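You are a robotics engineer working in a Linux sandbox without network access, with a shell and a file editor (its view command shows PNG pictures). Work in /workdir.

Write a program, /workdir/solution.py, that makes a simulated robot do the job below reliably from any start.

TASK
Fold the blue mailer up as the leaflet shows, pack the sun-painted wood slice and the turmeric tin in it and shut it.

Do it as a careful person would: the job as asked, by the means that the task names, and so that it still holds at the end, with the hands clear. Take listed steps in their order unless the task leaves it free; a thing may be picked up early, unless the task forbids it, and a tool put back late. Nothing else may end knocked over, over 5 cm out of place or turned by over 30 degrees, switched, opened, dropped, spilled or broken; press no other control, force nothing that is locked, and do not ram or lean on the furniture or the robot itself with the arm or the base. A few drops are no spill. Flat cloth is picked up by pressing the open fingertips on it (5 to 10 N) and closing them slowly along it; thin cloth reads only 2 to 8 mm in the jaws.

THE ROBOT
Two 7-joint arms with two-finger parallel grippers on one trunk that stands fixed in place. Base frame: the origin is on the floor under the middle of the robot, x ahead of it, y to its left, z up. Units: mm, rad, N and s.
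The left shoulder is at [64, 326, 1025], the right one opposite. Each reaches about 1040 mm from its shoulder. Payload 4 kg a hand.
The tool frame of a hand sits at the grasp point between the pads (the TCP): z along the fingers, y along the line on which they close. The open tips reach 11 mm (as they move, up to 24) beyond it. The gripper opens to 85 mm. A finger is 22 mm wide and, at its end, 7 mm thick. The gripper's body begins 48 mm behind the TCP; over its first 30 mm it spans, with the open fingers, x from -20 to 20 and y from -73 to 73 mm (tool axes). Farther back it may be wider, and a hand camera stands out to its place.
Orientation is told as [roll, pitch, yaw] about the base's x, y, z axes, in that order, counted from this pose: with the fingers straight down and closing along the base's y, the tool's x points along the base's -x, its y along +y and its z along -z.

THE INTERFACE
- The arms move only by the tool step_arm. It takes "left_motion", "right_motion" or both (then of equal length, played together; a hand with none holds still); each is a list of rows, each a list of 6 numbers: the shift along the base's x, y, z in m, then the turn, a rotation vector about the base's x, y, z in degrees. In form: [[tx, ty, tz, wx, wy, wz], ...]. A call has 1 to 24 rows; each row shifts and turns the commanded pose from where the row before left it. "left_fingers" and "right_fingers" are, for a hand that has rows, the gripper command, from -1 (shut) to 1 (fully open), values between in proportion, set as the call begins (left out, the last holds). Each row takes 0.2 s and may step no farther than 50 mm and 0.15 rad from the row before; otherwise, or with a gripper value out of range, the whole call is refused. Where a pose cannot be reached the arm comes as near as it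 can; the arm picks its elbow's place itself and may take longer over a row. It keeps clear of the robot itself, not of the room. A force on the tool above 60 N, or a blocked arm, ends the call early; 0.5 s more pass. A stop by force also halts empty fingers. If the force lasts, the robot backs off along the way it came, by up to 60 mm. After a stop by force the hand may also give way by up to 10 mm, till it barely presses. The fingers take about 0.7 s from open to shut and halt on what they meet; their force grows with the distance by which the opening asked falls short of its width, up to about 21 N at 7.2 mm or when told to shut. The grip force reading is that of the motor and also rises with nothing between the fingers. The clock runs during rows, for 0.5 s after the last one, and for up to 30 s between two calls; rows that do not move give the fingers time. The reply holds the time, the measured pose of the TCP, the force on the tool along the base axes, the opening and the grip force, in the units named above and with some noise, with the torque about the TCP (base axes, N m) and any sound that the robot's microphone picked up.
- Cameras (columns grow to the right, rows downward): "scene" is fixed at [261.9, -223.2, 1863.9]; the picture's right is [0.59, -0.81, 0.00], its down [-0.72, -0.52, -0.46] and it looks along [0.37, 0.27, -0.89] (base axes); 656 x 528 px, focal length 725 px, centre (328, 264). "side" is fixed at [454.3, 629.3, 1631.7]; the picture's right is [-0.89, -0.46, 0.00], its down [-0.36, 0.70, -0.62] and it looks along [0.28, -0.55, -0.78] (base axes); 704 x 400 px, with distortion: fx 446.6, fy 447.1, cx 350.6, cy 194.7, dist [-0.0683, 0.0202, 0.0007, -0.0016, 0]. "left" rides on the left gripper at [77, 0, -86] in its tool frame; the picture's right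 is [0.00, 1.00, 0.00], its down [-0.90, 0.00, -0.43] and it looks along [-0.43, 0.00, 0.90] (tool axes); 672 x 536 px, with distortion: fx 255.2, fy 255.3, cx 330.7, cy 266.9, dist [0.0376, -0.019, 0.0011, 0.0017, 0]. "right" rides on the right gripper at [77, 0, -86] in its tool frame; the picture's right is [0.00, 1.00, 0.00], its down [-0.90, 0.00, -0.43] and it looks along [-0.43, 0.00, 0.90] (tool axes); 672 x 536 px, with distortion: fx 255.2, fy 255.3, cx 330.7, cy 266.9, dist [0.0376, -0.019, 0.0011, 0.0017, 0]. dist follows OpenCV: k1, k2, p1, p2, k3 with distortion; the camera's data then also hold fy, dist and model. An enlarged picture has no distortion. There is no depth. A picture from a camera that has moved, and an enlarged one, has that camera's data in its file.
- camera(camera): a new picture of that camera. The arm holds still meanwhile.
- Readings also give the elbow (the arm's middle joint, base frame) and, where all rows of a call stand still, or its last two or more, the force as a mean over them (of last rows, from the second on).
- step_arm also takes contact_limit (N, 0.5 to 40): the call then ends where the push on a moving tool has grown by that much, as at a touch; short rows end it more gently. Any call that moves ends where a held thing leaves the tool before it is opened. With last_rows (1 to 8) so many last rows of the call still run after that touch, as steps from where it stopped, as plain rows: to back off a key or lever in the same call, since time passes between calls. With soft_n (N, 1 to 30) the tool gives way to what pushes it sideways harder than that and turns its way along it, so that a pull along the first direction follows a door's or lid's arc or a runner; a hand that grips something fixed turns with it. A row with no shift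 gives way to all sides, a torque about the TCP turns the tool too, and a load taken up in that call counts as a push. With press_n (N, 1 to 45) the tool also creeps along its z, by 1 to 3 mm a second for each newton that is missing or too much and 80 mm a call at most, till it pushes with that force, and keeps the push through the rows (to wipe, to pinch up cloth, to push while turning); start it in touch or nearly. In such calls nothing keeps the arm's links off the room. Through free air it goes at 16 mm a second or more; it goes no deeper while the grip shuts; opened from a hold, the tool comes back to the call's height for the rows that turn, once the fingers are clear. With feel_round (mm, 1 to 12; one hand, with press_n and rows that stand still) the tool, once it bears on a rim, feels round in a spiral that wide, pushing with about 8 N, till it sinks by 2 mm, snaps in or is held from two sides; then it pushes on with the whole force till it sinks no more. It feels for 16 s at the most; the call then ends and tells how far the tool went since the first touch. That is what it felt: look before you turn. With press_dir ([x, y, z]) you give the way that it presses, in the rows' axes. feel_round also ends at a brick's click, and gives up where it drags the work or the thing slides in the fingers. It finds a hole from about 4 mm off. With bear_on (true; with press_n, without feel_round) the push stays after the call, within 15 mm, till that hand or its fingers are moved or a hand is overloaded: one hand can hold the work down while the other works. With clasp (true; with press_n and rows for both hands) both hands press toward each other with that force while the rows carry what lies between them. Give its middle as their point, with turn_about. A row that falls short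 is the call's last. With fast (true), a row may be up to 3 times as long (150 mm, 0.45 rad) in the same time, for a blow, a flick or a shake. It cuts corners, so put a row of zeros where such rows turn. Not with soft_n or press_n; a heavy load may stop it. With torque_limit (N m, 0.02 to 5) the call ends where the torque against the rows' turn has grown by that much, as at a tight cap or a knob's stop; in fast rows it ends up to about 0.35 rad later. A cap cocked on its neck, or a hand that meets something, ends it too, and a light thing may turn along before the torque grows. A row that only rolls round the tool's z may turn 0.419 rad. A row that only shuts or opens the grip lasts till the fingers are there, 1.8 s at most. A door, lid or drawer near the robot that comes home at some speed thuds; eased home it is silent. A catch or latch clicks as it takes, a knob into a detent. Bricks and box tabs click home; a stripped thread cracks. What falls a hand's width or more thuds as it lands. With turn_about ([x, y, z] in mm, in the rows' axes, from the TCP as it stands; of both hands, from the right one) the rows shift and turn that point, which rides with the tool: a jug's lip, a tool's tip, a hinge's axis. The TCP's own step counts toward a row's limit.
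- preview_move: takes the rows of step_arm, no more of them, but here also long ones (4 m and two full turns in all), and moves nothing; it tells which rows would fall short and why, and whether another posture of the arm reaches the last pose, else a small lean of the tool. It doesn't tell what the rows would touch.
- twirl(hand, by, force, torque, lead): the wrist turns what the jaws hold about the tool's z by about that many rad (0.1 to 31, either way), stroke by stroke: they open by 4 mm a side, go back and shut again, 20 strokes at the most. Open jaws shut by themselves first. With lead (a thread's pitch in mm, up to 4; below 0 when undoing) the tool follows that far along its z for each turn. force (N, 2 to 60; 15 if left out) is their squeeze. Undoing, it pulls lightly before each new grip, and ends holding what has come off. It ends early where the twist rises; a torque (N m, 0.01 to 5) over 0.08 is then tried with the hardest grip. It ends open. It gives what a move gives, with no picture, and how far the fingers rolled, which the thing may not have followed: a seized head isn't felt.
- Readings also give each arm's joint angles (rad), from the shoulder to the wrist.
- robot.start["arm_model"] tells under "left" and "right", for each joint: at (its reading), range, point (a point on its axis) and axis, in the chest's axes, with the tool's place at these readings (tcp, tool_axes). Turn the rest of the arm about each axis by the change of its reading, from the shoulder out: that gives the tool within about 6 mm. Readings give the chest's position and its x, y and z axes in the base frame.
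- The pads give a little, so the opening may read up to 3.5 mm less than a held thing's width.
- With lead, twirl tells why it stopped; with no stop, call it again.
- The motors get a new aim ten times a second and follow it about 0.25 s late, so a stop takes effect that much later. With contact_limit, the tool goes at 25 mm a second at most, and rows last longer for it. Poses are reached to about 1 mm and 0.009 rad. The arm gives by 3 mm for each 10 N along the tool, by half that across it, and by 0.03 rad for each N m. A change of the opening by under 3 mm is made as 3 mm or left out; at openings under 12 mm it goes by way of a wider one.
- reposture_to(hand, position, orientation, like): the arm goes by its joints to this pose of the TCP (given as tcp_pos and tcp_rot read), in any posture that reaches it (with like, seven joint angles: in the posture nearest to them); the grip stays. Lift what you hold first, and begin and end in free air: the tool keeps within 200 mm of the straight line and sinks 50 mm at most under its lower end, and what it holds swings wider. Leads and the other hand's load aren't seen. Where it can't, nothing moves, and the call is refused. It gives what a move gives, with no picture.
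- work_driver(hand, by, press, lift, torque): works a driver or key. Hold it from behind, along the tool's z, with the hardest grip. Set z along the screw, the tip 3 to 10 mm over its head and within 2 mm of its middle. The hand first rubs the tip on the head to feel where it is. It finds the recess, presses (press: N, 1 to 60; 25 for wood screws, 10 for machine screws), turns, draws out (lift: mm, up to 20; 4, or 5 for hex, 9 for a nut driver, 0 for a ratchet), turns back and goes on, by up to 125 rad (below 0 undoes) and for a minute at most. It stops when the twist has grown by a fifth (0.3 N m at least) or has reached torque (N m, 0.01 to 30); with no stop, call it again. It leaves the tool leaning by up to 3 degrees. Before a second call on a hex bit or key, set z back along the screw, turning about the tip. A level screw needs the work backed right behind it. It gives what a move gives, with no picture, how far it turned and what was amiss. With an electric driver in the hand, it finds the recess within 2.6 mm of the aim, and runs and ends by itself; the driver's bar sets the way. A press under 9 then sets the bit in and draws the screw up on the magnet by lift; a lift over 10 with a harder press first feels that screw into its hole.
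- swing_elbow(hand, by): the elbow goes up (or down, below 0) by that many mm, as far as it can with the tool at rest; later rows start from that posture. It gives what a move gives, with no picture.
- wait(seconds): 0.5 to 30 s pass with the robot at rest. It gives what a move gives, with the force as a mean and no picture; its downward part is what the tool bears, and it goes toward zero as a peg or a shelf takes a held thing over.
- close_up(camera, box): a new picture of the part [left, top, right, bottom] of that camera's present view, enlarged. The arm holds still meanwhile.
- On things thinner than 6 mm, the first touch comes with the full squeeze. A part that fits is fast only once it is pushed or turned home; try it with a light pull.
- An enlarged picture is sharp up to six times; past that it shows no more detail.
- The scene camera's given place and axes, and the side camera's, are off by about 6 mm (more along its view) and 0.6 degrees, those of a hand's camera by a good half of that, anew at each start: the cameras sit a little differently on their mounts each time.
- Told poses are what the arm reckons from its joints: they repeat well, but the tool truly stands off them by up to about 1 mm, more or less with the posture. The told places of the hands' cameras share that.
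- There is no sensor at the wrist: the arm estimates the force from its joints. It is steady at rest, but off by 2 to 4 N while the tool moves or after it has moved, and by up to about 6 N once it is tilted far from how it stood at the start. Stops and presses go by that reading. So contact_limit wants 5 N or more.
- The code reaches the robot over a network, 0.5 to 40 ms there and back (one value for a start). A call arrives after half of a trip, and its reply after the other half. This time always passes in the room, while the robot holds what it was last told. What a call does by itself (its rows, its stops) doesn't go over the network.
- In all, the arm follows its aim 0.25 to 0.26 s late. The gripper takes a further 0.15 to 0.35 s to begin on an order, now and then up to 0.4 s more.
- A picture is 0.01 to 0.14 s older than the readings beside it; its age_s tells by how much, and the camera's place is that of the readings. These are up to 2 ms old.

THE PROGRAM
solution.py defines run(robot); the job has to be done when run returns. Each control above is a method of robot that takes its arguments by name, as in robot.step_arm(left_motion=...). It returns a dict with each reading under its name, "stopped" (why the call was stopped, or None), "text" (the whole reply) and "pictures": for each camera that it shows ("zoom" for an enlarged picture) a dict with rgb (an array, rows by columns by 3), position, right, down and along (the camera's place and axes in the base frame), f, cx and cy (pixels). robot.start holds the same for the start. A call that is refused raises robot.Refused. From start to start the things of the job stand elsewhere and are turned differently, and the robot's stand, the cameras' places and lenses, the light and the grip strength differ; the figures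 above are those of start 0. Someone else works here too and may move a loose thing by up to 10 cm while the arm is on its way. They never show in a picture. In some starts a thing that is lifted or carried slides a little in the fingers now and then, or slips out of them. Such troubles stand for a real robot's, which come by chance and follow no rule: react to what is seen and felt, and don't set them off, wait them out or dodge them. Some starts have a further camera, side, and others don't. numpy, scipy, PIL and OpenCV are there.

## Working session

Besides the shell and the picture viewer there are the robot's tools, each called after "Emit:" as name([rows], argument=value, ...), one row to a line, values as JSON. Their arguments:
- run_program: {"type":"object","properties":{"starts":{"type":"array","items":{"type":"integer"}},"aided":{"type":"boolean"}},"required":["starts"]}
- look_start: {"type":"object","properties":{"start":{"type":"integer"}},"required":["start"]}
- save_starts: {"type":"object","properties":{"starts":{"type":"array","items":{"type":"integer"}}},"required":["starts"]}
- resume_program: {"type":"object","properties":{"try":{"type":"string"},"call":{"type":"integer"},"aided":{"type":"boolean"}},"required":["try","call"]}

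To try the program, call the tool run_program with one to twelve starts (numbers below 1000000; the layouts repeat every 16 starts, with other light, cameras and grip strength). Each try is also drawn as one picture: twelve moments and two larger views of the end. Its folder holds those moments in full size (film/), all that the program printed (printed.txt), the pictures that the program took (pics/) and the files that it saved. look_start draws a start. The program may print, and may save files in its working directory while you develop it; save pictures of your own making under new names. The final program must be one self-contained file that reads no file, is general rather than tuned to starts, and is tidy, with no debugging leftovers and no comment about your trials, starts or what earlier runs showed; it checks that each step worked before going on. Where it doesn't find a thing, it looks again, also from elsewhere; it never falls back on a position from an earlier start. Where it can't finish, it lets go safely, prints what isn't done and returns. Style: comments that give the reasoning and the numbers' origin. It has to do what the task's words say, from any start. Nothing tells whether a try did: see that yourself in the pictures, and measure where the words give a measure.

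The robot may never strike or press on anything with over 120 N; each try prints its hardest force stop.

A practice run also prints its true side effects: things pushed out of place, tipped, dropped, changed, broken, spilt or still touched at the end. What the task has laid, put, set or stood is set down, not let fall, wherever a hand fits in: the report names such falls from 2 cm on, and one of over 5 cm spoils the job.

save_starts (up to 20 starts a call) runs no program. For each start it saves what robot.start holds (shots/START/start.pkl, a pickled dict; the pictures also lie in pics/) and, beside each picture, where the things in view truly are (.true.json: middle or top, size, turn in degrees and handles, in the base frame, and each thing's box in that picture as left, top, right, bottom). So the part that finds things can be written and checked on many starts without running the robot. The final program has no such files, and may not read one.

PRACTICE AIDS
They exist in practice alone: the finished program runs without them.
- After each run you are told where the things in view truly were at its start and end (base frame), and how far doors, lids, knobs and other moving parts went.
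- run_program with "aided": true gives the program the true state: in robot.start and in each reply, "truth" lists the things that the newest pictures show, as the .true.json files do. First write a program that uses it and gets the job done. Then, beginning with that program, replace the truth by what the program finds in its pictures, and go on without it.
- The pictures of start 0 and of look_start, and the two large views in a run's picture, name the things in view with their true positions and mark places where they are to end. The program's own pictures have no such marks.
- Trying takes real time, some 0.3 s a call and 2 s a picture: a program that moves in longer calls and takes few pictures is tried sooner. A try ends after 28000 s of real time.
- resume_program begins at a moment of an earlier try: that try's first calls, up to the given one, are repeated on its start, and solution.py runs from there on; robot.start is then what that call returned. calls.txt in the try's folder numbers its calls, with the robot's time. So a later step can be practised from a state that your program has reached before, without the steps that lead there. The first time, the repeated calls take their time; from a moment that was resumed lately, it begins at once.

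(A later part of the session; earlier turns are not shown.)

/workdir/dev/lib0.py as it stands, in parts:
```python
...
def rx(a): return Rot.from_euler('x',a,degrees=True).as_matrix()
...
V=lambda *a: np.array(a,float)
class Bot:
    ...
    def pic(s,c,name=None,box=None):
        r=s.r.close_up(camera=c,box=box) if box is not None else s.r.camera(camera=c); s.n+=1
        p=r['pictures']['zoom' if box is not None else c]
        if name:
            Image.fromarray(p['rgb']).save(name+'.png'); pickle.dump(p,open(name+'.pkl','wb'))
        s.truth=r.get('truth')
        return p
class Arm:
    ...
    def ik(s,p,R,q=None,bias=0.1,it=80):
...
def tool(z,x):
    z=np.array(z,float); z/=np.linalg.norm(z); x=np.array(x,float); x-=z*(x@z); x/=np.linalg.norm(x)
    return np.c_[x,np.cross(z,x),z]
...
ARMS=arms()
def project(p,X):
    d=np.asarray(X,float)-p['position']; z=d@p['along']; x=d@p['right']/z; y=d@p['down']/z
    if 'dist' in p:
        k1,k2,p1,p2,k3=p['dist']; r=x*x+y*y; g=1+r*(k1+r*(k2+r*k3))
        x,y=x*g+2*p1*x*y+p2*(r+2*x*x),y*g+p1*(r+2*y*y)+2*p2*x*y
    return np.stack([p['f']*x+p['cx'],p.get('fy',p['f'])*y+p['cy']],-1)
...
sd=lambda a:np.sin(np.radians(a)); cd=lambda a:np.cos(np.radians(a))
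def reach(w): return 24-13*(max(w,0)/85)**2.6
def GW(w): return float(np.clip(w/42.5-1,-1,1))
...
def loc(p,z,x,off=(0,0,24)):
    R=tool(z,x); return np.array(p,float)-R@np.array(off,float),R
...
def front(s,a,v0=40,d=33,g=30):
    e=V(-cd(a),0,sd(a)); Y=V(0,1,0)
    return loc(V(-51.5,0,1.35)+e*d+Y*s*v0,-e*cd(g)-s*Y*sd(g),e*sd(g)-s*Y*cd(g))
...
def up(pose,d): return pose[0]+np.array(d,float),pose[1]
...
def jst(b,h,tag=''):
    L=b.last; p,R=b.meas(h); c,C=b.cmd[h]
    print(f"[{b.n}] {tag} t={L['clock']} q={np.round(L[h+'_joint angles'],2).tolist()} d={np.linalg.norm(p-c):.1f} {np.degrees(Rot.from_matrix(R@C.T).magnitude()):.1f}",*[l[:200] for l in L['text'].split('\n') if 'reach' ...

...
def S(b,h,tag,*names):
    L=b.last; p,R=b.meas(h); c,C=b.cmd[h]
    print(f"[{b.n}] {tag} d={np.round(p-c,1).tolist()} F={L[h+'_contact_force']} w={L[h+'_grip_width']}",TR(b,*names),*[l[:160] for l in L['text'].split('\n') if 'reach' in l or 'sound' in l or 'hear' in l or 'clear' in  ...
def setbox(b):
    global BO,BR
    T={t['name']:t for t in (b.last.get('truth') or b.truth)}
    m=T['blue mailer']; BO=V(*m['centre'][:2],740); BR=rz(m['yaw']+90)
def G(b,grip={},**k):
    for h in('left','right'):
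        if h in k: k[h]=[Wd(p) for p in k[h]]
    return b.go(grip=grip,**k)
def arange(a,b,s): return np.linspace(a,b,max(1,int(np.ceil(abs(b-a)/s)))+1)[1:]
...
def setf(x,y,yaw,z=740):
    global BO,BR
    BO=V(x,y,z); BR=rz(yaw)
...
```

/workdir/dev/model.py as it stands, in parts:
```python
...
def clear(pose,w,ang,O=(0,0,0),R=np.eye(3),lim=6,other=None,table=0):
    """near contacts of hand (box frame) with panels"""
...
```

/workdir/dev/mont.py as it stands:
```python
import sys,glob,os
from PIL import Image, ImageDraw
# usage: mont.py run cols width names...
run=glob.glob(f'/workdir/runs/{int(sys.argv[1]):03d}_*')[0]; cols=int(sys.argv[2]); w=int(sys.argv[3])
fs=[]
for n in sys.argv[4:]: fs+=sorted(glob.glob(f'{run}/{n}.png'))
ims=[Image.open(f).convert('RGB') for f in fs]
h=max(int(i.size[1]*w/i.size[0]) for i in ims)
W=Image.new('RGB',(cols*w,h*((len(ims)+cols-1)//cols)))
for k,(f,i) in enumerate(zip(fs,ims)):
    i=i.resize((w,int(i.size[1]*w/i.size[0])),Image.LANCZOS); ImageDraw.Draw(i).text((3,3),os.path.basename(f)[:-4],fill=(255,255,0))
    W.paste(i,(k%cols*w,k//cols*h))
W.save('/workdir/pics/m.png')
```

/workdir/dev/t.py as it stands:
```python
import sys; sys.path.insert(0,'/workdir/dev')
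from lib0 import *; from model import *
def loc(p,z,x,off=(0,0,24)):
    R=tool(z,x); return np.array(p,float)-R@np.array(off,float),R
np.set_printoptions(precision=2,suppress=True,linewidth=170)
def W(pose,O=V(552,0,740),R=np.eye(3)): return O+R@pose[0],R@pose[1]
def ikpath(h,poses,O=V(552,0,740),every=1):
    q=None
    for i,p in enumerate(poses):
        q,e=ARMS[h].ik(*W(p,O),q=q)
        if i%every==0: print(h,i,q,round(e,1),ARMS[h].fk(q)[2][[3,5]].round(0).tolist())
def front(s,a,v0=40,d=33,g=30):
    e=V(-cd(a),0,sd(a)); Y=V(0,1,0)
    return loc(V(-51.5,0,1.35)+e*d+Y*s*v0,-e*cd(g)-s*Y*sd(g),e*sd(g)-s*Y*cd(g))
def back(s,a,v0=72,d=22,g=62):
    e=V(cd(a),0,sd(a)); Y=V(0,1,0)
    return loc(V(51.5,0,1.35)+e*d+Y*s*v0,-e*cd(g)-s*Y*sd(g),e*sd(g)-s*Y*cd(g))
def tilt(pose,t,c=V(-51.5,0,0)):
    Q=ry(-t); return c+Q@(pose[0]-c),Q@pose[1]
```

Emit:
resume_program(try="020_start0", call=15, aided=true)

```text
start 0: the program ran to its end; ended at 137 s after 45 calls; force stops 0; side effects: none; picture: runs/022_start0/film.png
truly, at the start (base frame, mm): blue mailer middle [622.0, 9.0, 741.0], turned -89.0 degrees; sun-painted wood slice middle [696.0, 347.0, 748.0], turned -61.0 degrees; blue mailer inside top [626.0, 9.0, 743.0], turned -89.0 degrees; turmeric tin middle [814.0, -197.0, 748.0], turned -102.0 degrees; blue mailer left inner wall middle [619.0, 186.0, 741.0], turned to -0.0 degrees (shut 90.0, open 0.0); blue mailer left front ear middle [541.0, 110.0, 741.0], turned to -0.0 degrees (shut 90.0, open 0.0); blue mailer left wall top middle [620.0, 154.0, 741.0], turned to -0.0 degrees (shut 90.0, open 0.0); blue mailer left outer wall middle [620.0, 122.0, 741.0], turned to -0.0 degrees (shut 90.0, open 0.0); blue mailer front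 wall middle [541.0, 7.0, 741.0], turned to 0.0 degrees (shut 90.0, open 0.0); blue mailer left back ear middle [700.0, 112.0, 741.0], turned to 0.0 degrees (shut 90.0, open 0.0)
truly, at the end (base frame, mm): blue mailer middle [576.0, -1.0, 742.0], turned -71.0 degrees; sun-painted wood slice middle [696.0, 347.0, 748.0], turned -61.0 degrees; blue mailer inside top [580.0, 1.0, 743.0], turned -71.0 degrees; turmeric tin middle [814.0, -197.0, 748.0], turned -102.0 degrees; blue mailer right lid wing middle [658.0, -71.0, 851.0], turned to 1.5 degrees (shut 90.0, open 0.0); blue mailer right back ear middle [662.0, -79.0, 769.0], turned to -9.1 degrees (shut 90.0, open 0.0); blue mailer right inner wall middle [633.0, -169.0, 742.0], turned to 0.0 degrees (shut 90.0, open 0.0); blue mailer right wall top middle [623.0, -139.0, 742.0], turned to 0.1 degrees (shut 90.0, open 0.0); blue mailer left lid wing middle [599.0, 106.0, 851.0], turned to 0.6 degrees (shut 90.0, open 0.0); blue mailer right outer wall middle [613.0, -108.0, 742.0], turned to 0.2 degrees (shut 90.0, open 0.0); blue mailer left inner wall middle [519.0, 168.0, 741.0], turned to 0.2 degrees (shut 90.0, open 0.0); blue mailer left wall top middle [529.0, 138.0, 742.0], turned to -0.2 degrees (shut 90.0, open 0.0); blue mailer left back ear middle [598.0, 114.0, 769.0], turned to -13.2 degrees (shut 90.0, open 0.0); blue mailer left outer wall middle [540.0, 106.0, 742.0], turned to 0.0 degrees (shut 90.0, open 0.0); blue mailer left front ear middle [484.0, 76.0, 767.0], turned to -10.2 degrees (shut 90.0, open 0.0); blue mailer right front ear middle [549.0, -117.0, 767.0], turned to -10.2 degrees (shut 90.0, open 0.0)
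truly, parts that move: blue mailer left inner wall turns from 90 (shut) to 0 (open) degrees: -0 at the start, -0 to 0.2 on the way, 0.2 at the end; blue mailer left front ear turns from 90 (shut) to 0 (open) degrees: -0 at the start, -34.8 to -0 on the way, -10.2 at the end; blue mailer left wall top turns from 90 (shut) to 0 (open) degrees: -0 at the start, -0.2 to 0.3 on the way, -0.2 at the end; blue mailer left outer wall turns from 90 (shut) to 0 (open) degrees: -0 at the start, -0.2 to 0.7 on the way, 0 at the end; blue mailer front wall turns from 90 (shut) to 0 (open) degrees: 0 at the start, 0 to 151.3 on the way, 74.2 at the end; blue mailer left back ear turns from 90 (shut) to 0 (open) degrees: 0 at the start, -32.8 to 1 on the way, -13.2 at the end; blue mailer right front ear turns from 90 (shut) to 0 (open) degrees: -2.1 at the start, -34.8 to -2.1 on the way, -10.2 at the end; blue mailer right outer wall turns from 90 (shut) to 0 (open) degrees: 0.1 at the start, 0 to 0.4 on the way, 0.2 at the end
.0,0
[13] shut d=[-0.7, 0.8, -0.9] F=[-1.7, 0.9, -1.9] w=2.7 front wall=87.9 box=[559.0, 7.0, 742.0],-1.0,0
[15] lifted d=[-0.0, 0.8, -1.5] F=[-3.5, 1.5, -3.1] w=3.2 front wall=50.8 back wall=-0.1 box=[582.0, 0.0, 779.0],20.0,15
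[16] near d=[-0.5, 1.3, -0.4] F=[0.8, 1.1, 0.1] w=40.0 front wall=50.8 back wall=None lid=0.0 box=[582.0, 0.0, 779.0],20.0,15
[16]  t=84.4 q=[-0.29, 1.61, -0.27, 0.47, -0.94, 1.85, 0.79] d=1.4 0.3
[17] in d=[-0.5, 0.5, -0.3] F=[1.1, 1.4, -0.5] w=40.0 front wall=50.8 back wall=-0.1 left back ear=1.0 box=[582.0, 0.0, 779.0],20.0,15
[18] shut d=[-0.5, 0.6, -0.4] F=[1.2, 1.2, -0.5] w=3.2 front wall=50.9 back wall=-0.5 left back ear=-0.3 box=[582.0, 0.0, 779.0],20.0,16
[19] alone d=[-0.5, 0.5, -0.4] F=[1.2, 1.3, -0.5] w=3.2 front wall=69.6 back wall=-0.8 box=[582.0, 0.0, 779.0],20.0,16
[20] alone d=[-0.2, 0.6, -0.5] F=[0.9, 1.4, -0.4] w=3.2 front wall=None back wall=-0.8 box=[582.0, 0.0, 779.0],20.0,16
[21] down d=[-0.5, 0.9, -0.8] F=[2.1, 1.9, -1.6] w=3.2 front wall=71.1 back wall=0.0 box=[577.0, -2.0, 771.0],21.0,30
[22] flat d=[-1.0, 0.3, -0.6] F=[1.2, 0.7, 3.8] w=3.2 front wall=74.3 back wall=49.5 box=[582.0, 0.0, 742.0],20.0,1
[23] 138 d=[-0.0, 1.2, 1.5] F=[4.7, 3.8, 4.6] w=3.2 front wall=74.3 back wall=136.0 left front ear=-10.1 lid=-0.0 box=[582.0, 1.0, 742.0],19.0,1
[25] touch d=[1.9, 1.2, 0.4] F=[1.5, 1.4, 0.3] w=0.0 back wall=136.5 lid=1.6 box=[581.0, 0.0, 742.0],19.0,0
[26] opened d=[0.5, 1.3, -0.0] F=[-0.1, 1.2, 0.9] w=0.0 back wall=136.6 lid=1.7 box=[579.0, 0.0, 741.0],19.0,0
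[27] alone d=[0.6, 1.3, -0.2] F=[-0.3, 1.0, 1.0] w=0.0 back wall=136.7 lid=1.7 box=[579.0, 0.0, 741.0],19.0,0
[30] held d=[2.4, -0.4, 7.0] F=[2.6, 0.9, 15.4] w=69.9 back wall=136.0 lid=1.7 box=[578.0, -1.0, 741.0],19.0,0
[33] 146 d=[1.2, 3.0, 1.3] F=[1.7, 4.0, 1.9] w=0.0 back wall=141.0 lid=2.7 front wall=74.3 right back ear=-9.7 box=[577.0, -1.0, 741.0],19.0,0
[36] 151 d=[2.2, 3.2, 5.2] F=[1.4, 3.1, 7.2] w=0.0 back wall=145.2 lid=4.0 front wall=74.3 right back ear=-18.8 box=[577.0, -1.0, 741.0],19.0,0
[39] 157 d=[3.3, 4.2, 10.8] F=[0.2, 2.8, 16.0] w=0.0 back wall=150.4 lid=5.6 front wall=74.2 right back ear=-32.7 box=[577.0, -1.0, 741.0],19.0,0
[41] off d=[1.0, 0.8, -0.9] F=[-1.5, -0.4, -0.9] w=0.0 back wall=None lid=None front wall=None right back ear=-9.1 box=[577.0, -1.0, 742.0],19.0,0
(held thing left)
[43] off d=[1.2, 1.1, -1.1] F=[-0.5, -0.3, -1.6] w=0.0 back wall=None lid=None front wall=None right back ear=-9.1 box=[576.0, -1.0, 742.0],19.0,0
```

```bash
cd /workdir; head -12 runs/022_start0/printed.txt | cut -c1-220; python3 dev/mont.py 022 3 560 s0 l2 s1
```

```text
[2] touch d=[-0.6, -0.4, 0.8] F=[0.3, 1.5, 5.5] w=0.0 front wall=137.7 box=[564.0, 5.0, 741.0],1.0,0
[3] opened d=[-0.6, -0.4, 0.8] F=[0.2, 1.6, 5.8] w=0.0 front wall=137.5 box=[564.0, 5.0, 741.0],1.0,0
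[4] alone d=[-0.1, -0.5, 1.0] F=[1.2, 1.9, 4.0] w=0.0 front wall=137.2 box=[564.0, 5.0, 741.0],0.0,0
[5] pressed d=[2.1, -1.8, 8.4] F=[-2.7, 1.0, 12.4] w=0.0 front wall=143.4 box=[569.0, 5.0, 741.0],0.0,0
[8] pressed d=[10.5, -4.3, 18.0] F=[8.8, -2.9, 22.7] w=0.0 front wall=151.3 left front ear=-34.8 box=[564.0, 6.0, 741.0],-1.0,0
[9] off d=[-0.8, -0.6, 0.2] F=[1.0, 1.6, -0.6] w=0.0 front wall=87.7 left front ear=-14.1 box=[560.0, 7.0, 742.0],-1.0,0
[13] shut d=[-0.7, 0.8, -0.9] F=[-1.7, 0.9, -1.9] w=2.7 front wall=87.9 box=[559.0, 7.0, 742.0],-1.0,0
[15] lifted d=[-0.0, 0.8, -1.5] F=[-3.5, 1.5, -3.1] w=3.2 front wall=50.8 back wall=-0.1 box=[582.0, 0.0, 779.0],20.0,15
[16] near d=[-0.5, 1.3, -0.4] F=[0.8, 1.1, 0.1] w=40.0 front wall=50.8 back wall=None lid=0.0 box=[582.0, 0.0, 779.0],20.0,15
[16]  t=84.4 q=[-0.29, 1.61, -0.27, 0.47, -0.94, 1.85, 0.79] d=1.4 0.3
[17] in d=[-0.5, 0.5, -0.3] F=[1.1, 1.4, -0.5] w=40.0 front wall=50.8 back wall=-0.1 left back ear=1.0 box=[582.0, 0.0, 779.0],20.0,15
[18] shut d=[-0.5, 0.6, -0.4] F=[1.2, 1.2, -0.5] w=3.2 front wall=50.9 back wall=-0.5 left back ear=-0.3 box=[582.0, 0.0, 779.0],20.0,16
```

View /workdir/pics/m.png

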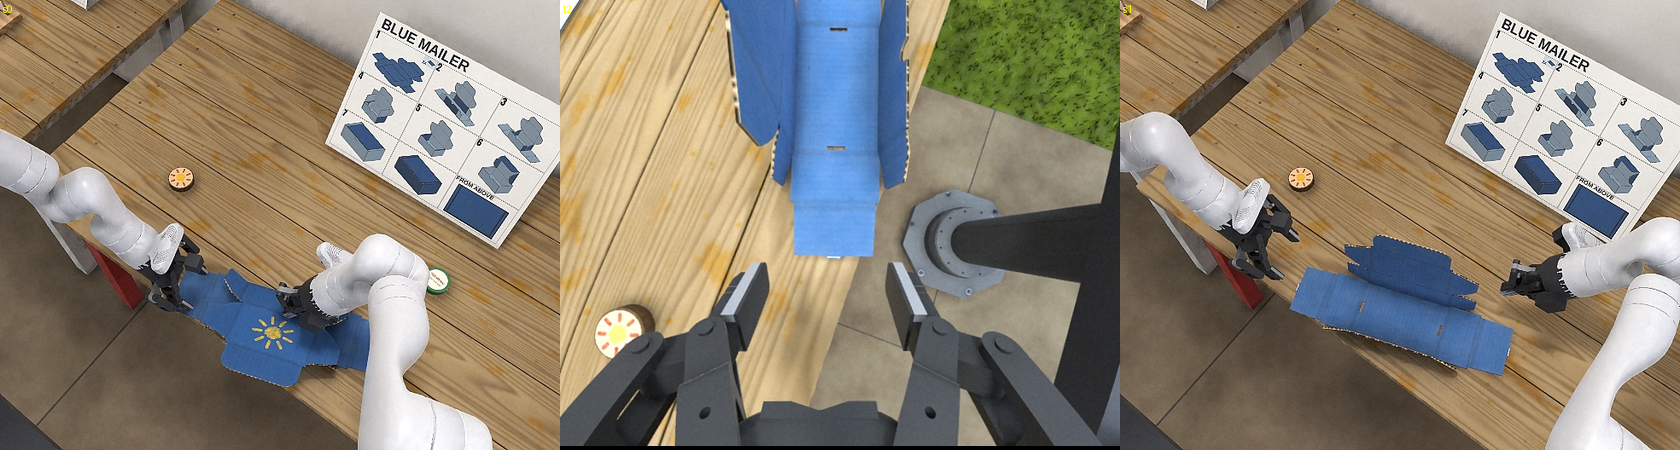

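```bash
cd /workdir
tail -3 runs/022_start0/calls.txt; cat >> dev/lib0.py <<'E'
def earpose(s,k,g,dl,w,z=28,phi=16,u0=51.5,v0=79):
    """pushing pad g inside the wall's plane, tips dl inside the ear's hinge"""
    return loc((k*(u0-g+w/2),s*(v0-dl),z),(0,-s*cd(phi),-sd(phi)),(0,0,1),(0,0,reach(w)))
E
cat > /tmp/a.py <<'E'
exec(open('/workdir/dev/t.py').read())
from lib0 import front,back
P=front(-1,90,45,38,52)
for k,n in((-1,'fearL'),(1,'bearL')):
  for g,dl,w,a in[(-32,-75,34,-12),(-32,-26,34,-12),(8,-26,34,35),(24,-12,34,68),(26,0,34,92),(26,15,34,123),(23,28,34,145),(14,28,16,158)]:
    ang={'front':90,'back':87,'fearL':95,'bearL':-10}; ang[n]=a
    p=earpose(1,k,g,dl,w); print(k,g,dl,clear(p,w,ang,lim=8,other=(P,3)),ARMS['left'].ik(*W(p,V(580,0,740)))[0])
E
python3 /tmp/a.py
```

```text
58 136.6 s step_arm
59 136.6 s camera
60 136.8 s camera
-1 -32 -75 table/blk:5.0 other pad-/pad-:190 [-0.97  1.63 -1.05  1.75  0.02  0.71  2.01]
-1 -32 -26 fearL/fol-:7.7 table/blk:5.0 other pad-/pad-:141 [-0.89  1.66 -1.08  1.79  0.03  0.58  1.97]
-1 8 -26 fearL/fol-:-1.7 fearL/pad-:-0.0 table/blk:5.0 other pad-/pad+:140 [-0.82  1.66 -1.1   1.65  0.01  0.66  1.96]
-1 24 -12 fearL/pad-:-3.4 fearL/fol-:-1.5 innerL/blk:2.4 table/blk:5.0 other pad+/pad-:126 [-0.78  1.67 -1.11  1.61  0.    0.66  1.95]
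-1 26 0 front/pad+:6.6 fearL/pad-:-3.2 fearL/fol-:2.2 innerL/blk:2.3 table/blk:5.0 other pad+/pad-:114 [-0.75  1.67 -1.12  1.61  0.    0.64  1.94]
-1 26 15 front/pad+:6.6 fearL/pad-:-1.3 fearL/fol-:5.5 innerL/blk:2.3 table/blk:5.0 other pad+/pad-:99 [-0.73  1.68 -1.13  1.61  0.01  0.61  1.93]
-1 23 28 fearL/pad-:-0.2 fearL/fol-:7.8 innerL/blk:2.3 table/blk:5.0 other pad+/pad-:86 [-0.71  1.69 -1.14  1.63  0.01  0.57  1.92]
-1 14 28 front/pad+:0.6 front/spr+:4.3 fearL/pad-:0.3 fearL/pad+:0.6 innerL/blk:2.6 table/blk:5.3 other pad+/pad-:86 [-0.71  1.68 -1.14  1.63  0.01  0.58  1.92]
1 -32 -75 table/blk:5.0 other pad+/pad+:224 [-0.57  1.67 -1.08  0.91 -0.11  1.17  1.95]
1 -32 -26 bearL/fol+:5.6 table/blk:5.0 other pad+/fol+:184 [-0.52  1.67 -1.11  0.97 -0.1   1.07  1.93]
1 8 -26 bearL/fol+:-1.9 bearL/pad+:-0.7 table/blk:5.0 other pad+/pad+:162 [-0.61  1.66 -1.11  1.17 -0.07  0.95  1.94]
1 24 -12 bearL/pad+:-3.0 bearL/fol+:-1.3 innerL/blk:2.4 table/blk:5.0 other pad+/pad+:142 [-0.62  1.66 -1.12  1.25 -0.06  0.88  1.93]
1 26 0 back/pad-:4.6 bearL/pad+:-2.8 bearL/fol+:2.5 innerL/blk:2.3 table/blk:5.0 other pad+/pad+:130 [-0.61  1.67 -1.13  1.27 -0.05  0.85  1.93]
1 26 15 back/pad-:4.4 bearL/pad+:-1.1 bearL/pad-:4.4 innerL/blk:2.3 table/blk:5.0 other pad+/pad+:117 [-0.59  1.67 -1.14  1.28 -0.05  0.82  1.92]
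1 23 28 back/pad-:7.2 bearL/pad+:1.3 bearL/pad-:7.2 innerL/blk:2.3 wingL/cam:6.2 table/blk:5.0 other pad+/pad+:108 [-0.56  1.68 -1.15  1.27 -0.05  0.81  1.91]
1 14 28 back/pad-:-1.7 back/spr-:2.7 bearL/pad-:-1.7 bearL/pad+:1.8 innerL/blk:2.6 wingL/spr-:5.9 wingL/cam:7.2 table/blk:5.3 other pad+/fol+:114 [-0.56  1.68 -1.15  1.27 -0.05  0.81  1.91]
```

```bash
cd /workdir; cat > dev/e2.py <<'E'
NOMINAL=[(576,-1,19),(580,0,0)]
def ear(b,h,s,k,name,gs=(20,14)):
    E=lambda g,dl,w=34: earpose(s,k,g,dl,w,z=30,phi=18)
    G(b,**{h:[E(-32,-80)]},grip={h:GW(34)})
    G(b,**{h:[E(-32,-26)]},step=20)
    G(b,**{h:[E(8,-26),E(24,-12),E(26,0)]},step=8,hold=1); S(b,h,'90',name,'front wall','back wall')
    G(b,**{h:[E(26,15),E(24,28)]},step=8,hold=1); S(b,h,'140',name,'front wall','back wall')
    for g in gs:
        w=g+2
        G(b,**{h:[E(g,28,w)]},grip={h:GW(w)},hold=3); S(b,h,g,name,'front wall','back wall')
        G(b,**{h:[E(25,28)]},grip={h:GW(34)},hold=2)
        G(b,**{h:[E(25,-20)]},step=12,hold=1); S(b,h,'rest',name,'front wall','back wall')
        if g!=gs[-1]: G(b,**{h:[E(25,28)]},step=12)
    G(b,**{h:[E(25,-80)]})
def run(robot):
    b=Bot(robot); FW='front wall'; BW='back wall'; setf(576,-1,19)
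    P=lambda a: front(-1,a,45,38,52)
    G(b,right=[up(P(74),(0,-60,110)),up(P(74),(0,0,45))],grip={'right':GW(40)}); G(b,right=[P(74)],step=10); G(b,right=[P(74)],grip={'right':-1},hold=3); S(b,'right','shut',FW)
    G(b,right=[P(90)],step=8); setf(580,0,0); G(b,right=[P(90)],step=8,turn=.06,hold=1); S(b,'right','placed',FW,BW)
    G(b,left=[up(earpose(1,-1,-32,-120,34,z=80,phi=30),(0,0,0))]); jst(b,'left')
    ear(b,'left',1,-1,'left front ear',(19,14))
    ear(b,'left',1,1,'left back ear',(16,))
    G(b,left=[earpose(1,1,51,-130,34,z=90,phi=30)]); b.pic('left','l1'); b.pic('scene','s1')
E
cat dev/lib0.py dev/e2.py > solution.py; python3 dev/dry.py 50
```

```text
Traceback (most recent call last):
  File "/workdir/dev/dry.py", line 31, in <module>
    f=Fake()
  File "/workdir/dev/dry.py", line 10, in __init__
    if os.path.exists('/tmp/dry_in.pkl') and len(sys.argv)>1: s.q,s.c=pickle.load(open('/tmp/dry_in.pkl','rb'))[int(sys.argv[1])]; s.n=int(sys.argv[1])
                                                                      ~~~~~~~~~~~~~~~~~~~~~~~~~~~~~~~~~~~~~~~~~^^^^^^^^^^^^^^^^^^
KeyError: 50
```

Emit:
resume_program(try="022_start0", call=60, aided=true)

```text
start 0: the program ran to its end; ended at 181 s after 29 calls; force stops 0; side effects: gift box front is still touched; gift box right front ear is still touched; picture: runs/023_start0/film.png
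truly, at the start (base frame, mm): blue mailer middle [622.0, 9.0, 741.0], turned -89.0 degrees; sun-painted wood slice middle [696.0, 347.0, 748.0], turned -61.0 degrees; blue mailer inside top [626.0, 9.0, 743.0], turned -89.0 degrees; turmeric tin middle [814.0, -197.0, 748.0], turned -102.0 degrees; blue mailer left inner wall middle [619.0, 186.0, 741.0], turned to -0.0 degrees (shut 90.0, open 0.0); blue mailer left front ear middle [541.0, 110.0, 741.0], turned to -0.0 degrees (shut 90.0, open 0.0); blue mailer left wall top middle [620.0, 154.0, 741.0], turned to -0.0 degrees (shut 90.0, open 0.0); blue mailer left outer wall middle [620.0, 122.0, 741.0], turned to -0.0 degrees (shut 90.0, open 0.0); blue mailer front wall middle [541.0, 7.0, 741.0], turned to 0.0 degrees (shut 90.0, open 0.0); blue mailer left back ear middle [700.0, 112.0, 741.0], turned to 0.0 degrees (shut 90.0, open 0.0)
truly, at the end (base frame, mm): blue mailer middle [579.0, 1.0, 742.0], turned -90.0 degrees; sun-painted wood slice middle [696.0, 347.0, 748.0], turned -61.0 degrees; blue mailer inside top [583.0, 1.0, 744.0], turned -90.0 degrees; turmeric tin middle [814.0, -197.0, 748.0], turned -102.0 degrees; blue mailer right front ear middle [524.0, -102.0, 769.0], turned to -9.2 degrees (shut 90.0, open 0.0); blue mailer front wall middle [528.0, 1.0, 771.0], turned to 90.1 degrees (shut 90.0, open 0.0); blue mailer right outer wall middle [579.0, -112.0, 742.0], turned to 0.8 degrees (shut 90.0, open 0.0); blue mailer right wall top middle [579.0, -145.0, 742.0], turned to 0.1 degrees (shut 90.0, open 0.0); blue mailer left inner wall middle [579.0, 178.0, 742.0], turned to 0.6 degrees (shut 90.0, open 0.0); blue mailer right back ear middle [639.0, -102.0, 768.0], turned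 to -9.2 degrees (shut 90.0, open 0.0); blue mailer back wall middle [636.0, 0.0, 771.0], turned to 80.2 degrees (shut 90.0, open 0.0); blue mailer left wall top middle [579.0, 146.0, 742.0], turned to 1.2 degrees (shut 90.0, open 0.0); blue mailer right inner wall middle [579.0, -177.0, 742.0], turned to -0.0 degrees (shut 90.0, open 0.0); blue mailer right lid wing middle [648.0, -94.0, 849.0], turned to 1.4 degrees (shut 90.0, open 0.0); blue mailer left lid wing middle [649.0, 93.0, 850.0], turned to 0.6 degrees (shut 90.0, open 0.0); blue mailer lid middle [649.0, 0.0, 849.0], turned to 0.2 degrees (shut 90.0, open 0.0)
truly, parts that move: blue mailer left inner wall turns from 90 (shut) to 0 (open) degrees: -0 at the start, -0 to 0.6 on the way, 0.6 at the end; blue mailer left front ear turns from 90 (shut) to 0 (open) degrees: -0 at the start, -34.8 to 158.1 on the way, 87.2 at the end; blue mailer left wall top turns from 90 (shut) to 0 (open) degrees: -0 at the start, -0.2 to 2 on the way, 1.2 at the end; blue mailer left outer wall turns from 90 (shut) to 0 (open) degrees: -0 at the start, -3.6 to 0.7 on the way, -1.2 at the end; blue mailer front wall turns from 90 (shut) to 0 (open) degrees: 0 at the start, 0 to 151.3 on the way, 90.1 at the end; blue mailer left back ear turns from 90 (shut) to 0 (open) degrees: 0 at the start, -32.8 to 157.6 on the way, 85.1 at the end; blue mailer right front ear turns from 90 (shut) to 0 (open) degrees: -2.1 at the start, -34.8 to -2.1 on the way, -9.2 at the end; blue mailer right outer wall turns from 90 (shut) to 0 (open) degrees: 0.1 at the start, 0 to 1.1 on the way, 0.8 at the end
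[3] shut d=[-1.1, -0.7, -0.3] F=[-0.6, 1.5, -0.6] w=3.2 front wall=74.0 box=[574.0, -1.0, 741.0],19.0,0
[5] placed d=[-0.8, -0.4, -0.4] F=[-2.0, 0.0, -2.8] w=3.2 front wall=90.0 back wall=82.5 box=[579.0, 1.0, 742.0],0.0,0
[6]  t=148.9 q=[-0.74, 1.03, -0.58, 1.84, -0.66, 0.87, 2.44] d=0.8 0.1
[9] 90 d=[-0.9, -0.2, -0.6] F=[1.0, 3.3, -0.8] w=34.0 left front ear=106.0 front wall=89.8 back wall=81.4 box=[579.0, 0.0, 742.0],-1.0,0
[10] 140 d=[-0.1, -0.3, -0.2] F=[2.4, 3.6, 0.5] w=34.0 left front ear=146.0 front wall=89.9 back wall=81.3 box=[579.0, 1.0, 742.0],0.0,0
[11] 19 d=[-0.7, -0.3, -0.4] F=[1.9, 2.8, 0.6] w=21.3 left front ear=151.9 front wall=90.1 back wall=81.2 box=[578.0, 1.0, 742.0],0.0,0
[13] rest d=[-0.5, -0.4, -0.4] F=[1.3, -0.4, 0.1] w=34.3 left front ear=82.3 front wall=90.0 back wall=80.9 box=[579.0, 1.0, 742.0],0.0,0
[15] 14 d=[-0.4, -0.2, -0.5] F=[2.8, 1.3, 0.2] w=16.5 left front ear=158.1 front wall=90.1 back wall=80.7 box=[578.0, 1.0, 741.0],0.0,0
[17] rest d=[-0.8, -0.7, -0.0] F=[2.5, 1.0, -1.2] w=33.5 left front ear=87.2 front wall=90.0 back wall=80.5 box=[579.0, 1.0, 742.0],0.0,0
[21] 90 d=[1.6, 4.8, 0.6] F=[6.0, 8.3, 2.6] w=39.2 left back ear=39.8 front wall=92.6 back wall=97.6 box=[577.0, -2.0, 744.0],0.0,2
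[22] 140 d=[-0.5, -0.6, 0.2] F=[0.9, 2.6, 0.2] w=33.2 left back ear=140.9 front wall=89.9 back wall=83.1 box=[580.0, 0.0, 742.0],-1.0,0
[23] 16 d=[-0.2, -0.0, 0.1] F=[1.6, 2.2, 0.5] w=16.5 left back ear=157.6 front wall=90.3 back wall=89.2 box=[578.0, 1.0, 742.0],0.0,0
[25] rest d=[-0.5, -0.6, -0.4] F=[1.3, -1.4, -1.3] w=34.3 left back ear=85.1 front wall=90.1 back wall=80.3 box=[579.0, 1.0, 742.0],0.0,0
```

```bash
cd /workdir; cat > dev/e3.py <<'E'
def run(robot):
    b=Bot(robot); b.pic('left','l1'); b.pic('right','r1')
    p=b.pic('scene'); c=project(p,V(620,100,770)); b.pic('scene','s1',box=[c[0]-60,c[1]-50,c[0]+60,c[1]+50])
E
cat dev/lib0.py dev/e3.py > solution.py
```

```text
(no output)
```

Emit:
resume_program(try="023_start0", call=81)

```text
start 0: the program ran to its end; ended at 172 s after 4 calls; force stops 0; side effects: gift box front is still touched; gift box right front ear is still touched; gift box left back ear is still touched; picture: runs/024_start0/film.png
truly, at the start (base frame, mm): blue mailer middle [622.0, 9.0, 741.0], turned -89.0 degrees; sun-painted wood slice middle [696.0, 347.0, 748.0], turned -61.0 degrees; blue mailer inside top [626.0, 9.0, 743.0], turned -89.0 degrees; turmeric tin middle [814.0, -197.0, 748.0], turned -102.0 degrees; blue mailer left inner wall middle [619.0, 186.0, 741.0], turned to -0.0 degrees (shut 90.0, open 0.0); blue mailer left front ear middle [541.0, 110.0, 741.0], turned to -0.0 degrees (shut 90.0, open 0.0); blue mailer left wall top middle [620.0, 154.0, 741.0], turned to -0.0 degrees (shut 90.0, open 0.0); blue mailer left outer wall middle [620.0, 122.0, 741.0], turned to -0.0 degrees (shut 90.0, open 0.0); blue mailer front wall middle [541.0, 7.0, 741.0], turned to 0.0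 degrees (shut 90.0, open 0.0); blue mailer left back ear middle [700.0, 112.0, 741.0], turned to 0.0 degrees (shut 90.0, open 0.0)
truly, at the end (base frame, mm): blue mailer middle [577.0, -2.0, 744.0], turned -90.0 degrees; sun-painted wood slice middle [696.0, 347.0, 748.0], turned -61.0 degrees; blue mailer inside top [581.0, -2.0, 746.0], turned -90.0 degrees; turmeric tin middle [814.0, -197.0, 748.0], turned -102.0 degrees; blue mailer left back ear middle [610.0, 95.0, 772.0], turned to 40.0 degrees (shut 90.0, open 0.0); blue mailer right front ear middle [523.0, -105.0, 769.0], turned to -9.9 degrees (shut 90.0, open 0.0); blue mailer left outer wall middle [577.0, 111.0, 744.0], turned to -3.5 degrees (shut 90.0, open 0.0); blue mailer front wall middle [526.0, -3.0, 772.0], turned to 92.6 degrees (shut 90.0, open 0.0); blue mailer left wall top middle [577.0, 144.0, 743.0], turned to 2.0 degrees (shut 90.0, open 0.0); blue mailer left lid wing middle [611.0, 89.0, 854.0], turned to 0.6 degrees (shut 90.0, open 0.0); blue mailer left front ear middle [549.0, 78.0, 772.0], turned to 87.2 degrees (shut 90.0, open 0.0); blue mailer right outer wall middle [577.0, -115.0, 743.0], turned to 1.1 degrees (shut 90.0, open 0.0); blue mailer left inner wall middle [577.0, 175.0, 743.0], turned to 0.6 degrees (shut 90.0, open 0.0); blue mailer right lid wing middle [611.0, -97.0, 851.0], turned to 1.4 degrees (shut 90.0, open 0.0); blue mailer back wall middle [624.0, -3.0, 775.0], turned to 97.6 degrees (shut 90.0, open 0.0); blue mailer right wall top middle [577.0, -148.0, 743.0], turned to 0.1 degrees (shut 90.0, open 0.0)
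truly, parts that move: blue mailer left inner wall turns from 90 (shut) to 0 (open) degrees: -0 at the start, -0 to 0.6 on the way, 0.6 at the end; blue mailer left front ear turns from 90 (shut) to 0 (open) degrees: -0 at the start, -10.2 to 158.1 on the way, 87.2 at the end; blue mailer left wall top turns from 90 (shut) to 0 (open) degrees: -0 at the start, -0.2 to 2 on the way, 2 at the end; blue mailer left outer wall turns from 90 (shut) to 0 (open) degrees: -0 at the start, -3.6 to 0.1 on the way, -3.5 at the end; blue mailer front wall turns from 90 (shut) to 0 (open) degrees: 0 at the start, 0 to 92.6 on the way, 92.6 at the end; blue mailer left back ear turns from 90 (shut) to 0 (open) degrees: 0 at the start, -13.2 to 40 on the way, 40 at the end; blue mailer right lid wing turns from 90 (shut) to 0 (open) degrees: 1.5 at the start, 1.4 to 1.5 on the way, 1.4 at the end; blue mailer right back ear turns from 90 (shut) to 0 (open) degrees: -9.1 at the start, -9.1 to -9.1 on the way, -9.1 at the end
```

```bash
cd /workdir; python3 dev/mont.py 024 3 600 l1 r1 s1
```

```text
(no output)
```

View /workdir/pics/m.png

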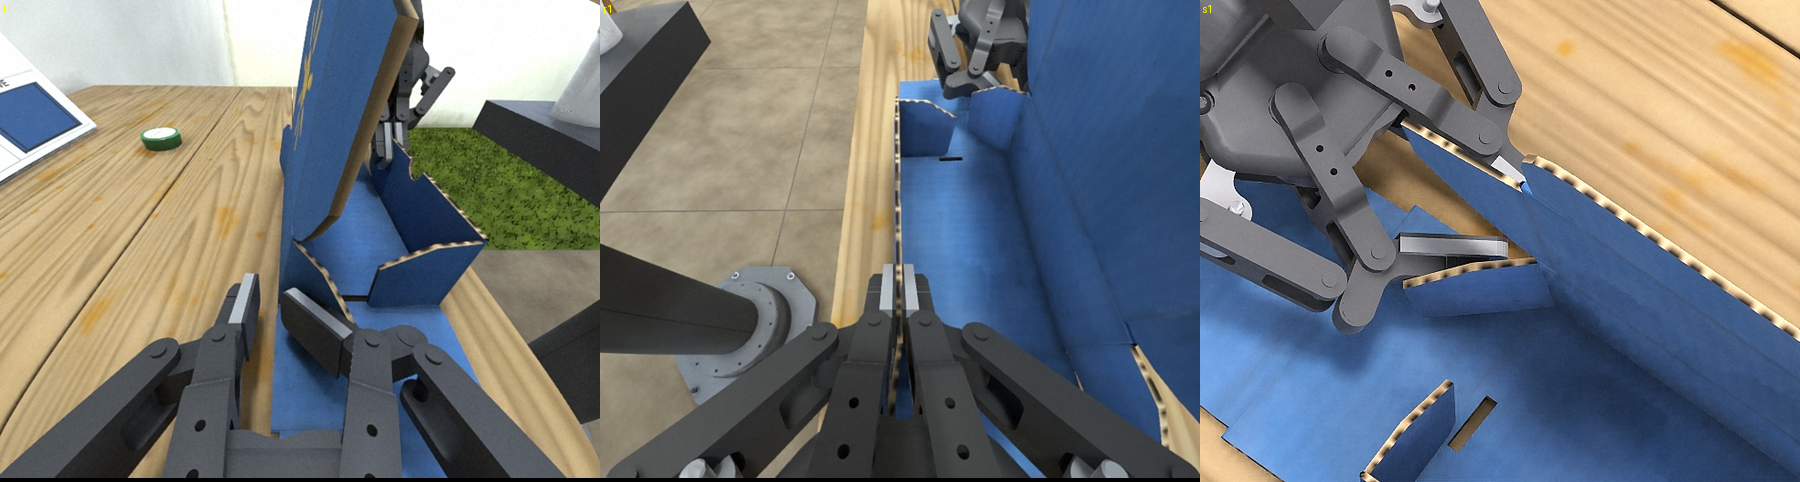

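```bash
cd /workdir
cat >> dev/lib0.py <<'E'
def rollpose(s,v,z,phi,w=0,at=0,lam=22,u=-6):
    """tips (at=0 middle, -1 lower/outer pad, 1 upper/inner pad) at (u,v,z); pitch phi below level; closing across the side's creases"""
    z0=V(0,-s*cd(phi),-sd(phi)); y=V(0,-s*sd(phi),cd(phi)); X=V(1,0,0)
    R=tool(z0*cd(lam)+X*sd(lam),X)
    return V(u,s*v,z)-at*y*w/2-R[:,2]*reach(w),R
def rolled(pose,s,r):
    Q=rx(s*r); c=V(0,-s*83,0); return c+Q@(pose[0]-c),Q@pose[1]
E
cat > /tmp/a.py <<'E'
exec(open('/workdir/dev/t.py').read())
from lib0 import front,back
P=front(-1,90,45,38,52); q=None
for v,z,phi,w,at,a in[(235,15,30,0,0,(0,0,0)),(193,15,30,0,0,(12,2,2)),(170,62,30,0,0,(30,13,11)),(145,65,30,0,0,(43,11,10)),(115,62,30,0,0,(66,8,6)),(115,62,30,50,0,(66,20,17)),(87,42,30,50,-1,(90,24,21)),(86,42,60,50,-1,(90,45,42)),(85,42,90,50,-1,(90,60,56)),(85,30,90,36,-1,(90,70,70)),(85,18,90,24,-1,(90,80,80)),(84.5,18,90,10,-1,(90,90,90))]:
    ang={'front':90,'back':87,'fearL':95,'bearL':95,'outerL':a[0],'topL':a[1],'innerL':a[2]}
    p=rollpose(1,v,z,phi,w,at); q,e=ARMS['left'].ik(*W(p,V(580,0,740)),q=q); print(v,z,phi,w,clear(p,w,ang,lim=8,other=(P,3)),q,round(e))
E
python3 /tmp/a.py
```

```text
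235 15 30 0 table/cou-:-1.0 other pad+/pad+:269 [-1.06  1.49 -1.04  1.86 -0.01  0.29  0.47] 0
193 15 30 0 innerL/fol+:-4.7 innerL/pad+:1.5 table/cou-:-1.0 other pad+/pad+:228 [-0.99  1.51 -1.05  1.91 -0.    0.17  0.43] 0
170 62 30 0 innerL/fol+:-2.3 innerL/pad+:0.6 other pad+/pad+:204 [-0.95  1.41 -1.11  1.97 -0.    0.13  0.31] 0
145 65 30 0 innerL/fol+:-3.9 innerL/pad+:-2.4 other pad+/pad+:180 [-0.89  1.4  -1.11  1.99  0.01  0.06  0.27] 0
115 62 30 0 outerL/pad-:4.8 outerL/pad+:5.1 topL/pad+:-0.1 topL/pad-:1.6 innerL/pad+:-1.9 innerL/fol+:-1.4 other pad+/pad+:150 [-0.82  1.41 -1.11  2.    0.02 -0.02  0.23] 0
115 62 30 50 innerL/pad+:-3.3 innerL/fol+:-2.3 other pad+/pad+:142 [-0.82  1.42 -1.11  2.    0.02 -0.02  0.23] 0
87 42 30 50 fearL/pad-:6.0 outerL/pad-:-0.7 outerL/fol-:6.8 innerL/pad+:-2.9 innerL/fol+:2.0 other pad+/pad+:105 [-0.72  1.41 -1.11  2.01  0.03 -0.12  0.17] 0
86 42 60 50 fearL/pad-:6.8 outerL/pad-:-0.1 outerL/fol-:7.5 innerL/pad+:-2.7 innerL/fol+:2.5 other fol+/pad+:79 [-0.1   0.8  -0.56  1.98 -0.01 -0.08 -0.3 ] 0
85 42 90 50 fearL/pad-:7.2 outerL/pad-:0.6 outerL/fol-:6.6 topL/pad-:0.6 topL/fol-:6.6 innerL/pad+:-3.7 innerL/fol+:1.4 other knu+/pad+:52 [ 0.81  0.75  0.32  1.76 -0.    0.34 -0.6 ] 0
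85 30 90 36 fearL/pad-:6.6 outerL/pad-:0.6 outerL/spr-:3.2 topL/pad-:0.6 topL/spr-:3.2 innerL/pad+:-2.7 innerL/fol+:4.0 other knu+/pad+:59 [ 0.8   0.76  0.31  1.78 -0.01  0.31 -0.59] 0
85 18 90 24 front/spr+:5.5 front/spr-:7.3 fearL/pad-:6.5 fearL/spr-:6.6 outerL/pad-:0.6 outerL/spr-:1.6 topL/spr-:1.5 topL/knu-:1.7 innerL/pad+:-2.7 innerL/fol+:4.0 other cou+/pad+:65 [ 0.78  0.78  0.31  1.79 -0.01  0.27 -0.58] 0
84.5 18 90 10 front/spr+:5.5 front/spr-:8.0 fearL/pad+:-1.0 fearL/spr+:2.7 bearL/pad+:-0.6 bearL/fol+:5.6 outerL/pad-:0.1 outerL/knu-:1.2 topL/knu+:1.2 topL/knu-:1.2 innerL/pad+:0.1 innerL/knu+:1.2 other cou+/pad+:73 [ 0.77  0.77  0.3   1.81 -0.01  0.26 -0.57] 0
```

```bash
cd /workdir; cat >> dev/lib0.py <<'E'
SIDE={1:'left',-1:'right'}
def ear(b,s,k):
    h=SIDE[s]; name=h+(' front ear' if k<0 else ' back ear'); wall='front wall' if k<0 else 'back wall'
    E=lambda g,dl,z=30,phi=18,w=0: earpose(s,k,g+w/2,dl,w,z=z,phi=phi)
    G(b,**{h:[E(-36,-80,25,30)]},grip={h:-1})
    G(b,**{h:[E(-36,-36,17,30),E(6,-36,17,30),E(18,-26,17,30)]},step=12,hold=1); S(b,h,'45',name,wall)
    G(b,**{h:[E(21,-16,24,24),E(18,-10)]},step=6,hold=1); S(b,h,'80',name,wall)
    G(b,**{h:[E(18,-10,w=34)]},grip={h:GW(34)},hold=3)
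    G(b,**{h:[E(9,-8,w=34),E(9,15,w=34),E(7,28,w=34)]},step=8,hold=1); S(b,h,'140',name,wall)
    G(b,**{h:[E(2,28)]},grip={h:-1},hold=3,step=3); S(b,h,'shut',name,wall)
    G(b,**{h:[E(8,28,w=34)]},grip={h:GW(34)},hold=2,step=3)
    G(b,**{h:[E(8,-20,w=34),E(8,-80,w=34)]},step=15); S(b,h,'rest',name,wall)
def roll(b,s,P):
    h=SIDE[s]; o=SIDE[-s]; N=[h+' outer wall',h+' wall top',h+' inner wall',h+' back ear','back wall']
    R=lambda *a,**k: rollpose(s,*a,**k)
    G(b,**{h:[R(240,60,35),R(232,14,35)]},grip={h:-1}); jst(b,h)
    G(b,**{o:[rolled(P,s,8)]},step=8,turn=.05,hold=1); S(b,h,'tilted',*N)
    G(b,**{h:[R(190,14,35)]},step=10,hold=1); S(b,h,'under',*N)
    G(b,**{h:[R(187,35,30)],o:[P]},step=6,turn=.05,hold=1); S(b,h,'level',*N)
    G(b,**{h:[R(170,62,30),R(145,66,30),R(117,62,30)]},step=8,hold=1); S(b,h,'raised',*N)
    G(b,**{h:[R(117,62,30,50)]},grip={h:GW(50)},hold=3); S(b,h,'open',*N)
    G(b,**{h:[R(86,42,30,50,-1)]},step=6,hold=1); S(b,h,'up',*N)
    G(b,**{h:[R(85,42,p,50,-1) for p in arange(30,60,6)]},hold=1); S(b,h,'60',*N)
    G(b,**{h:[R(84.5,42,p,50,-1) for p in arange(60,90,6)]},hold=1); S(b,h,'90',*N); jst(b,h)
    for z,w in((31,36),(19,24)):
        G(b,**{h:[R(84.5,z,90,w,-1)]},grip={h:GW(w)},step=6,hold=2); S(b,h,w,*N)
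    G(b,**{h:[R(84.5,19,90,10,-1)]},grip={h:-1},step=6,hold=4); S(b,h,'shut',*N)
    G(b,**{h:[R(79.5,19,90,26)]},grip={h:GW(26)},hold=3); S(b,h,'open',*N)
E
cat > dev/e4.py <<'E'
def run(robot):
    b=Bot(robot); FW='front wall'; BW='back wall'; setf(576,-1,19)
    P=lambda a: front(-1,a,45,38,52)
    G(b,right=[up(P(74),(0,-60,110)),up(P(74),(0,0,45))],grip={'right':GW(40)}); G(b,right=[P(74)],step=10); G(b,right=[P(74)],grip={'right':-1},hold=3)
    G(b,right=[P(90)],step=8); setf(580,0,0); G(b,right=[P(90)],step=8,turn=.06,hold=1); S(b,'right','placed',FW,BW); setbox(b)
    G(b,left=[up(earpose(1,-1,-32,-120,34,z=80,phi=30),(0,0,0))])
    ear(b,1,-1); ear(b,1,1); setf(580,0,0)
    roll(b,1,P(90))
    b.pic('right','r1'); b.pic('left','l1')
E
cat dev/lib0.py dev/e4.py > solution.py
```

```text
(no output)
```

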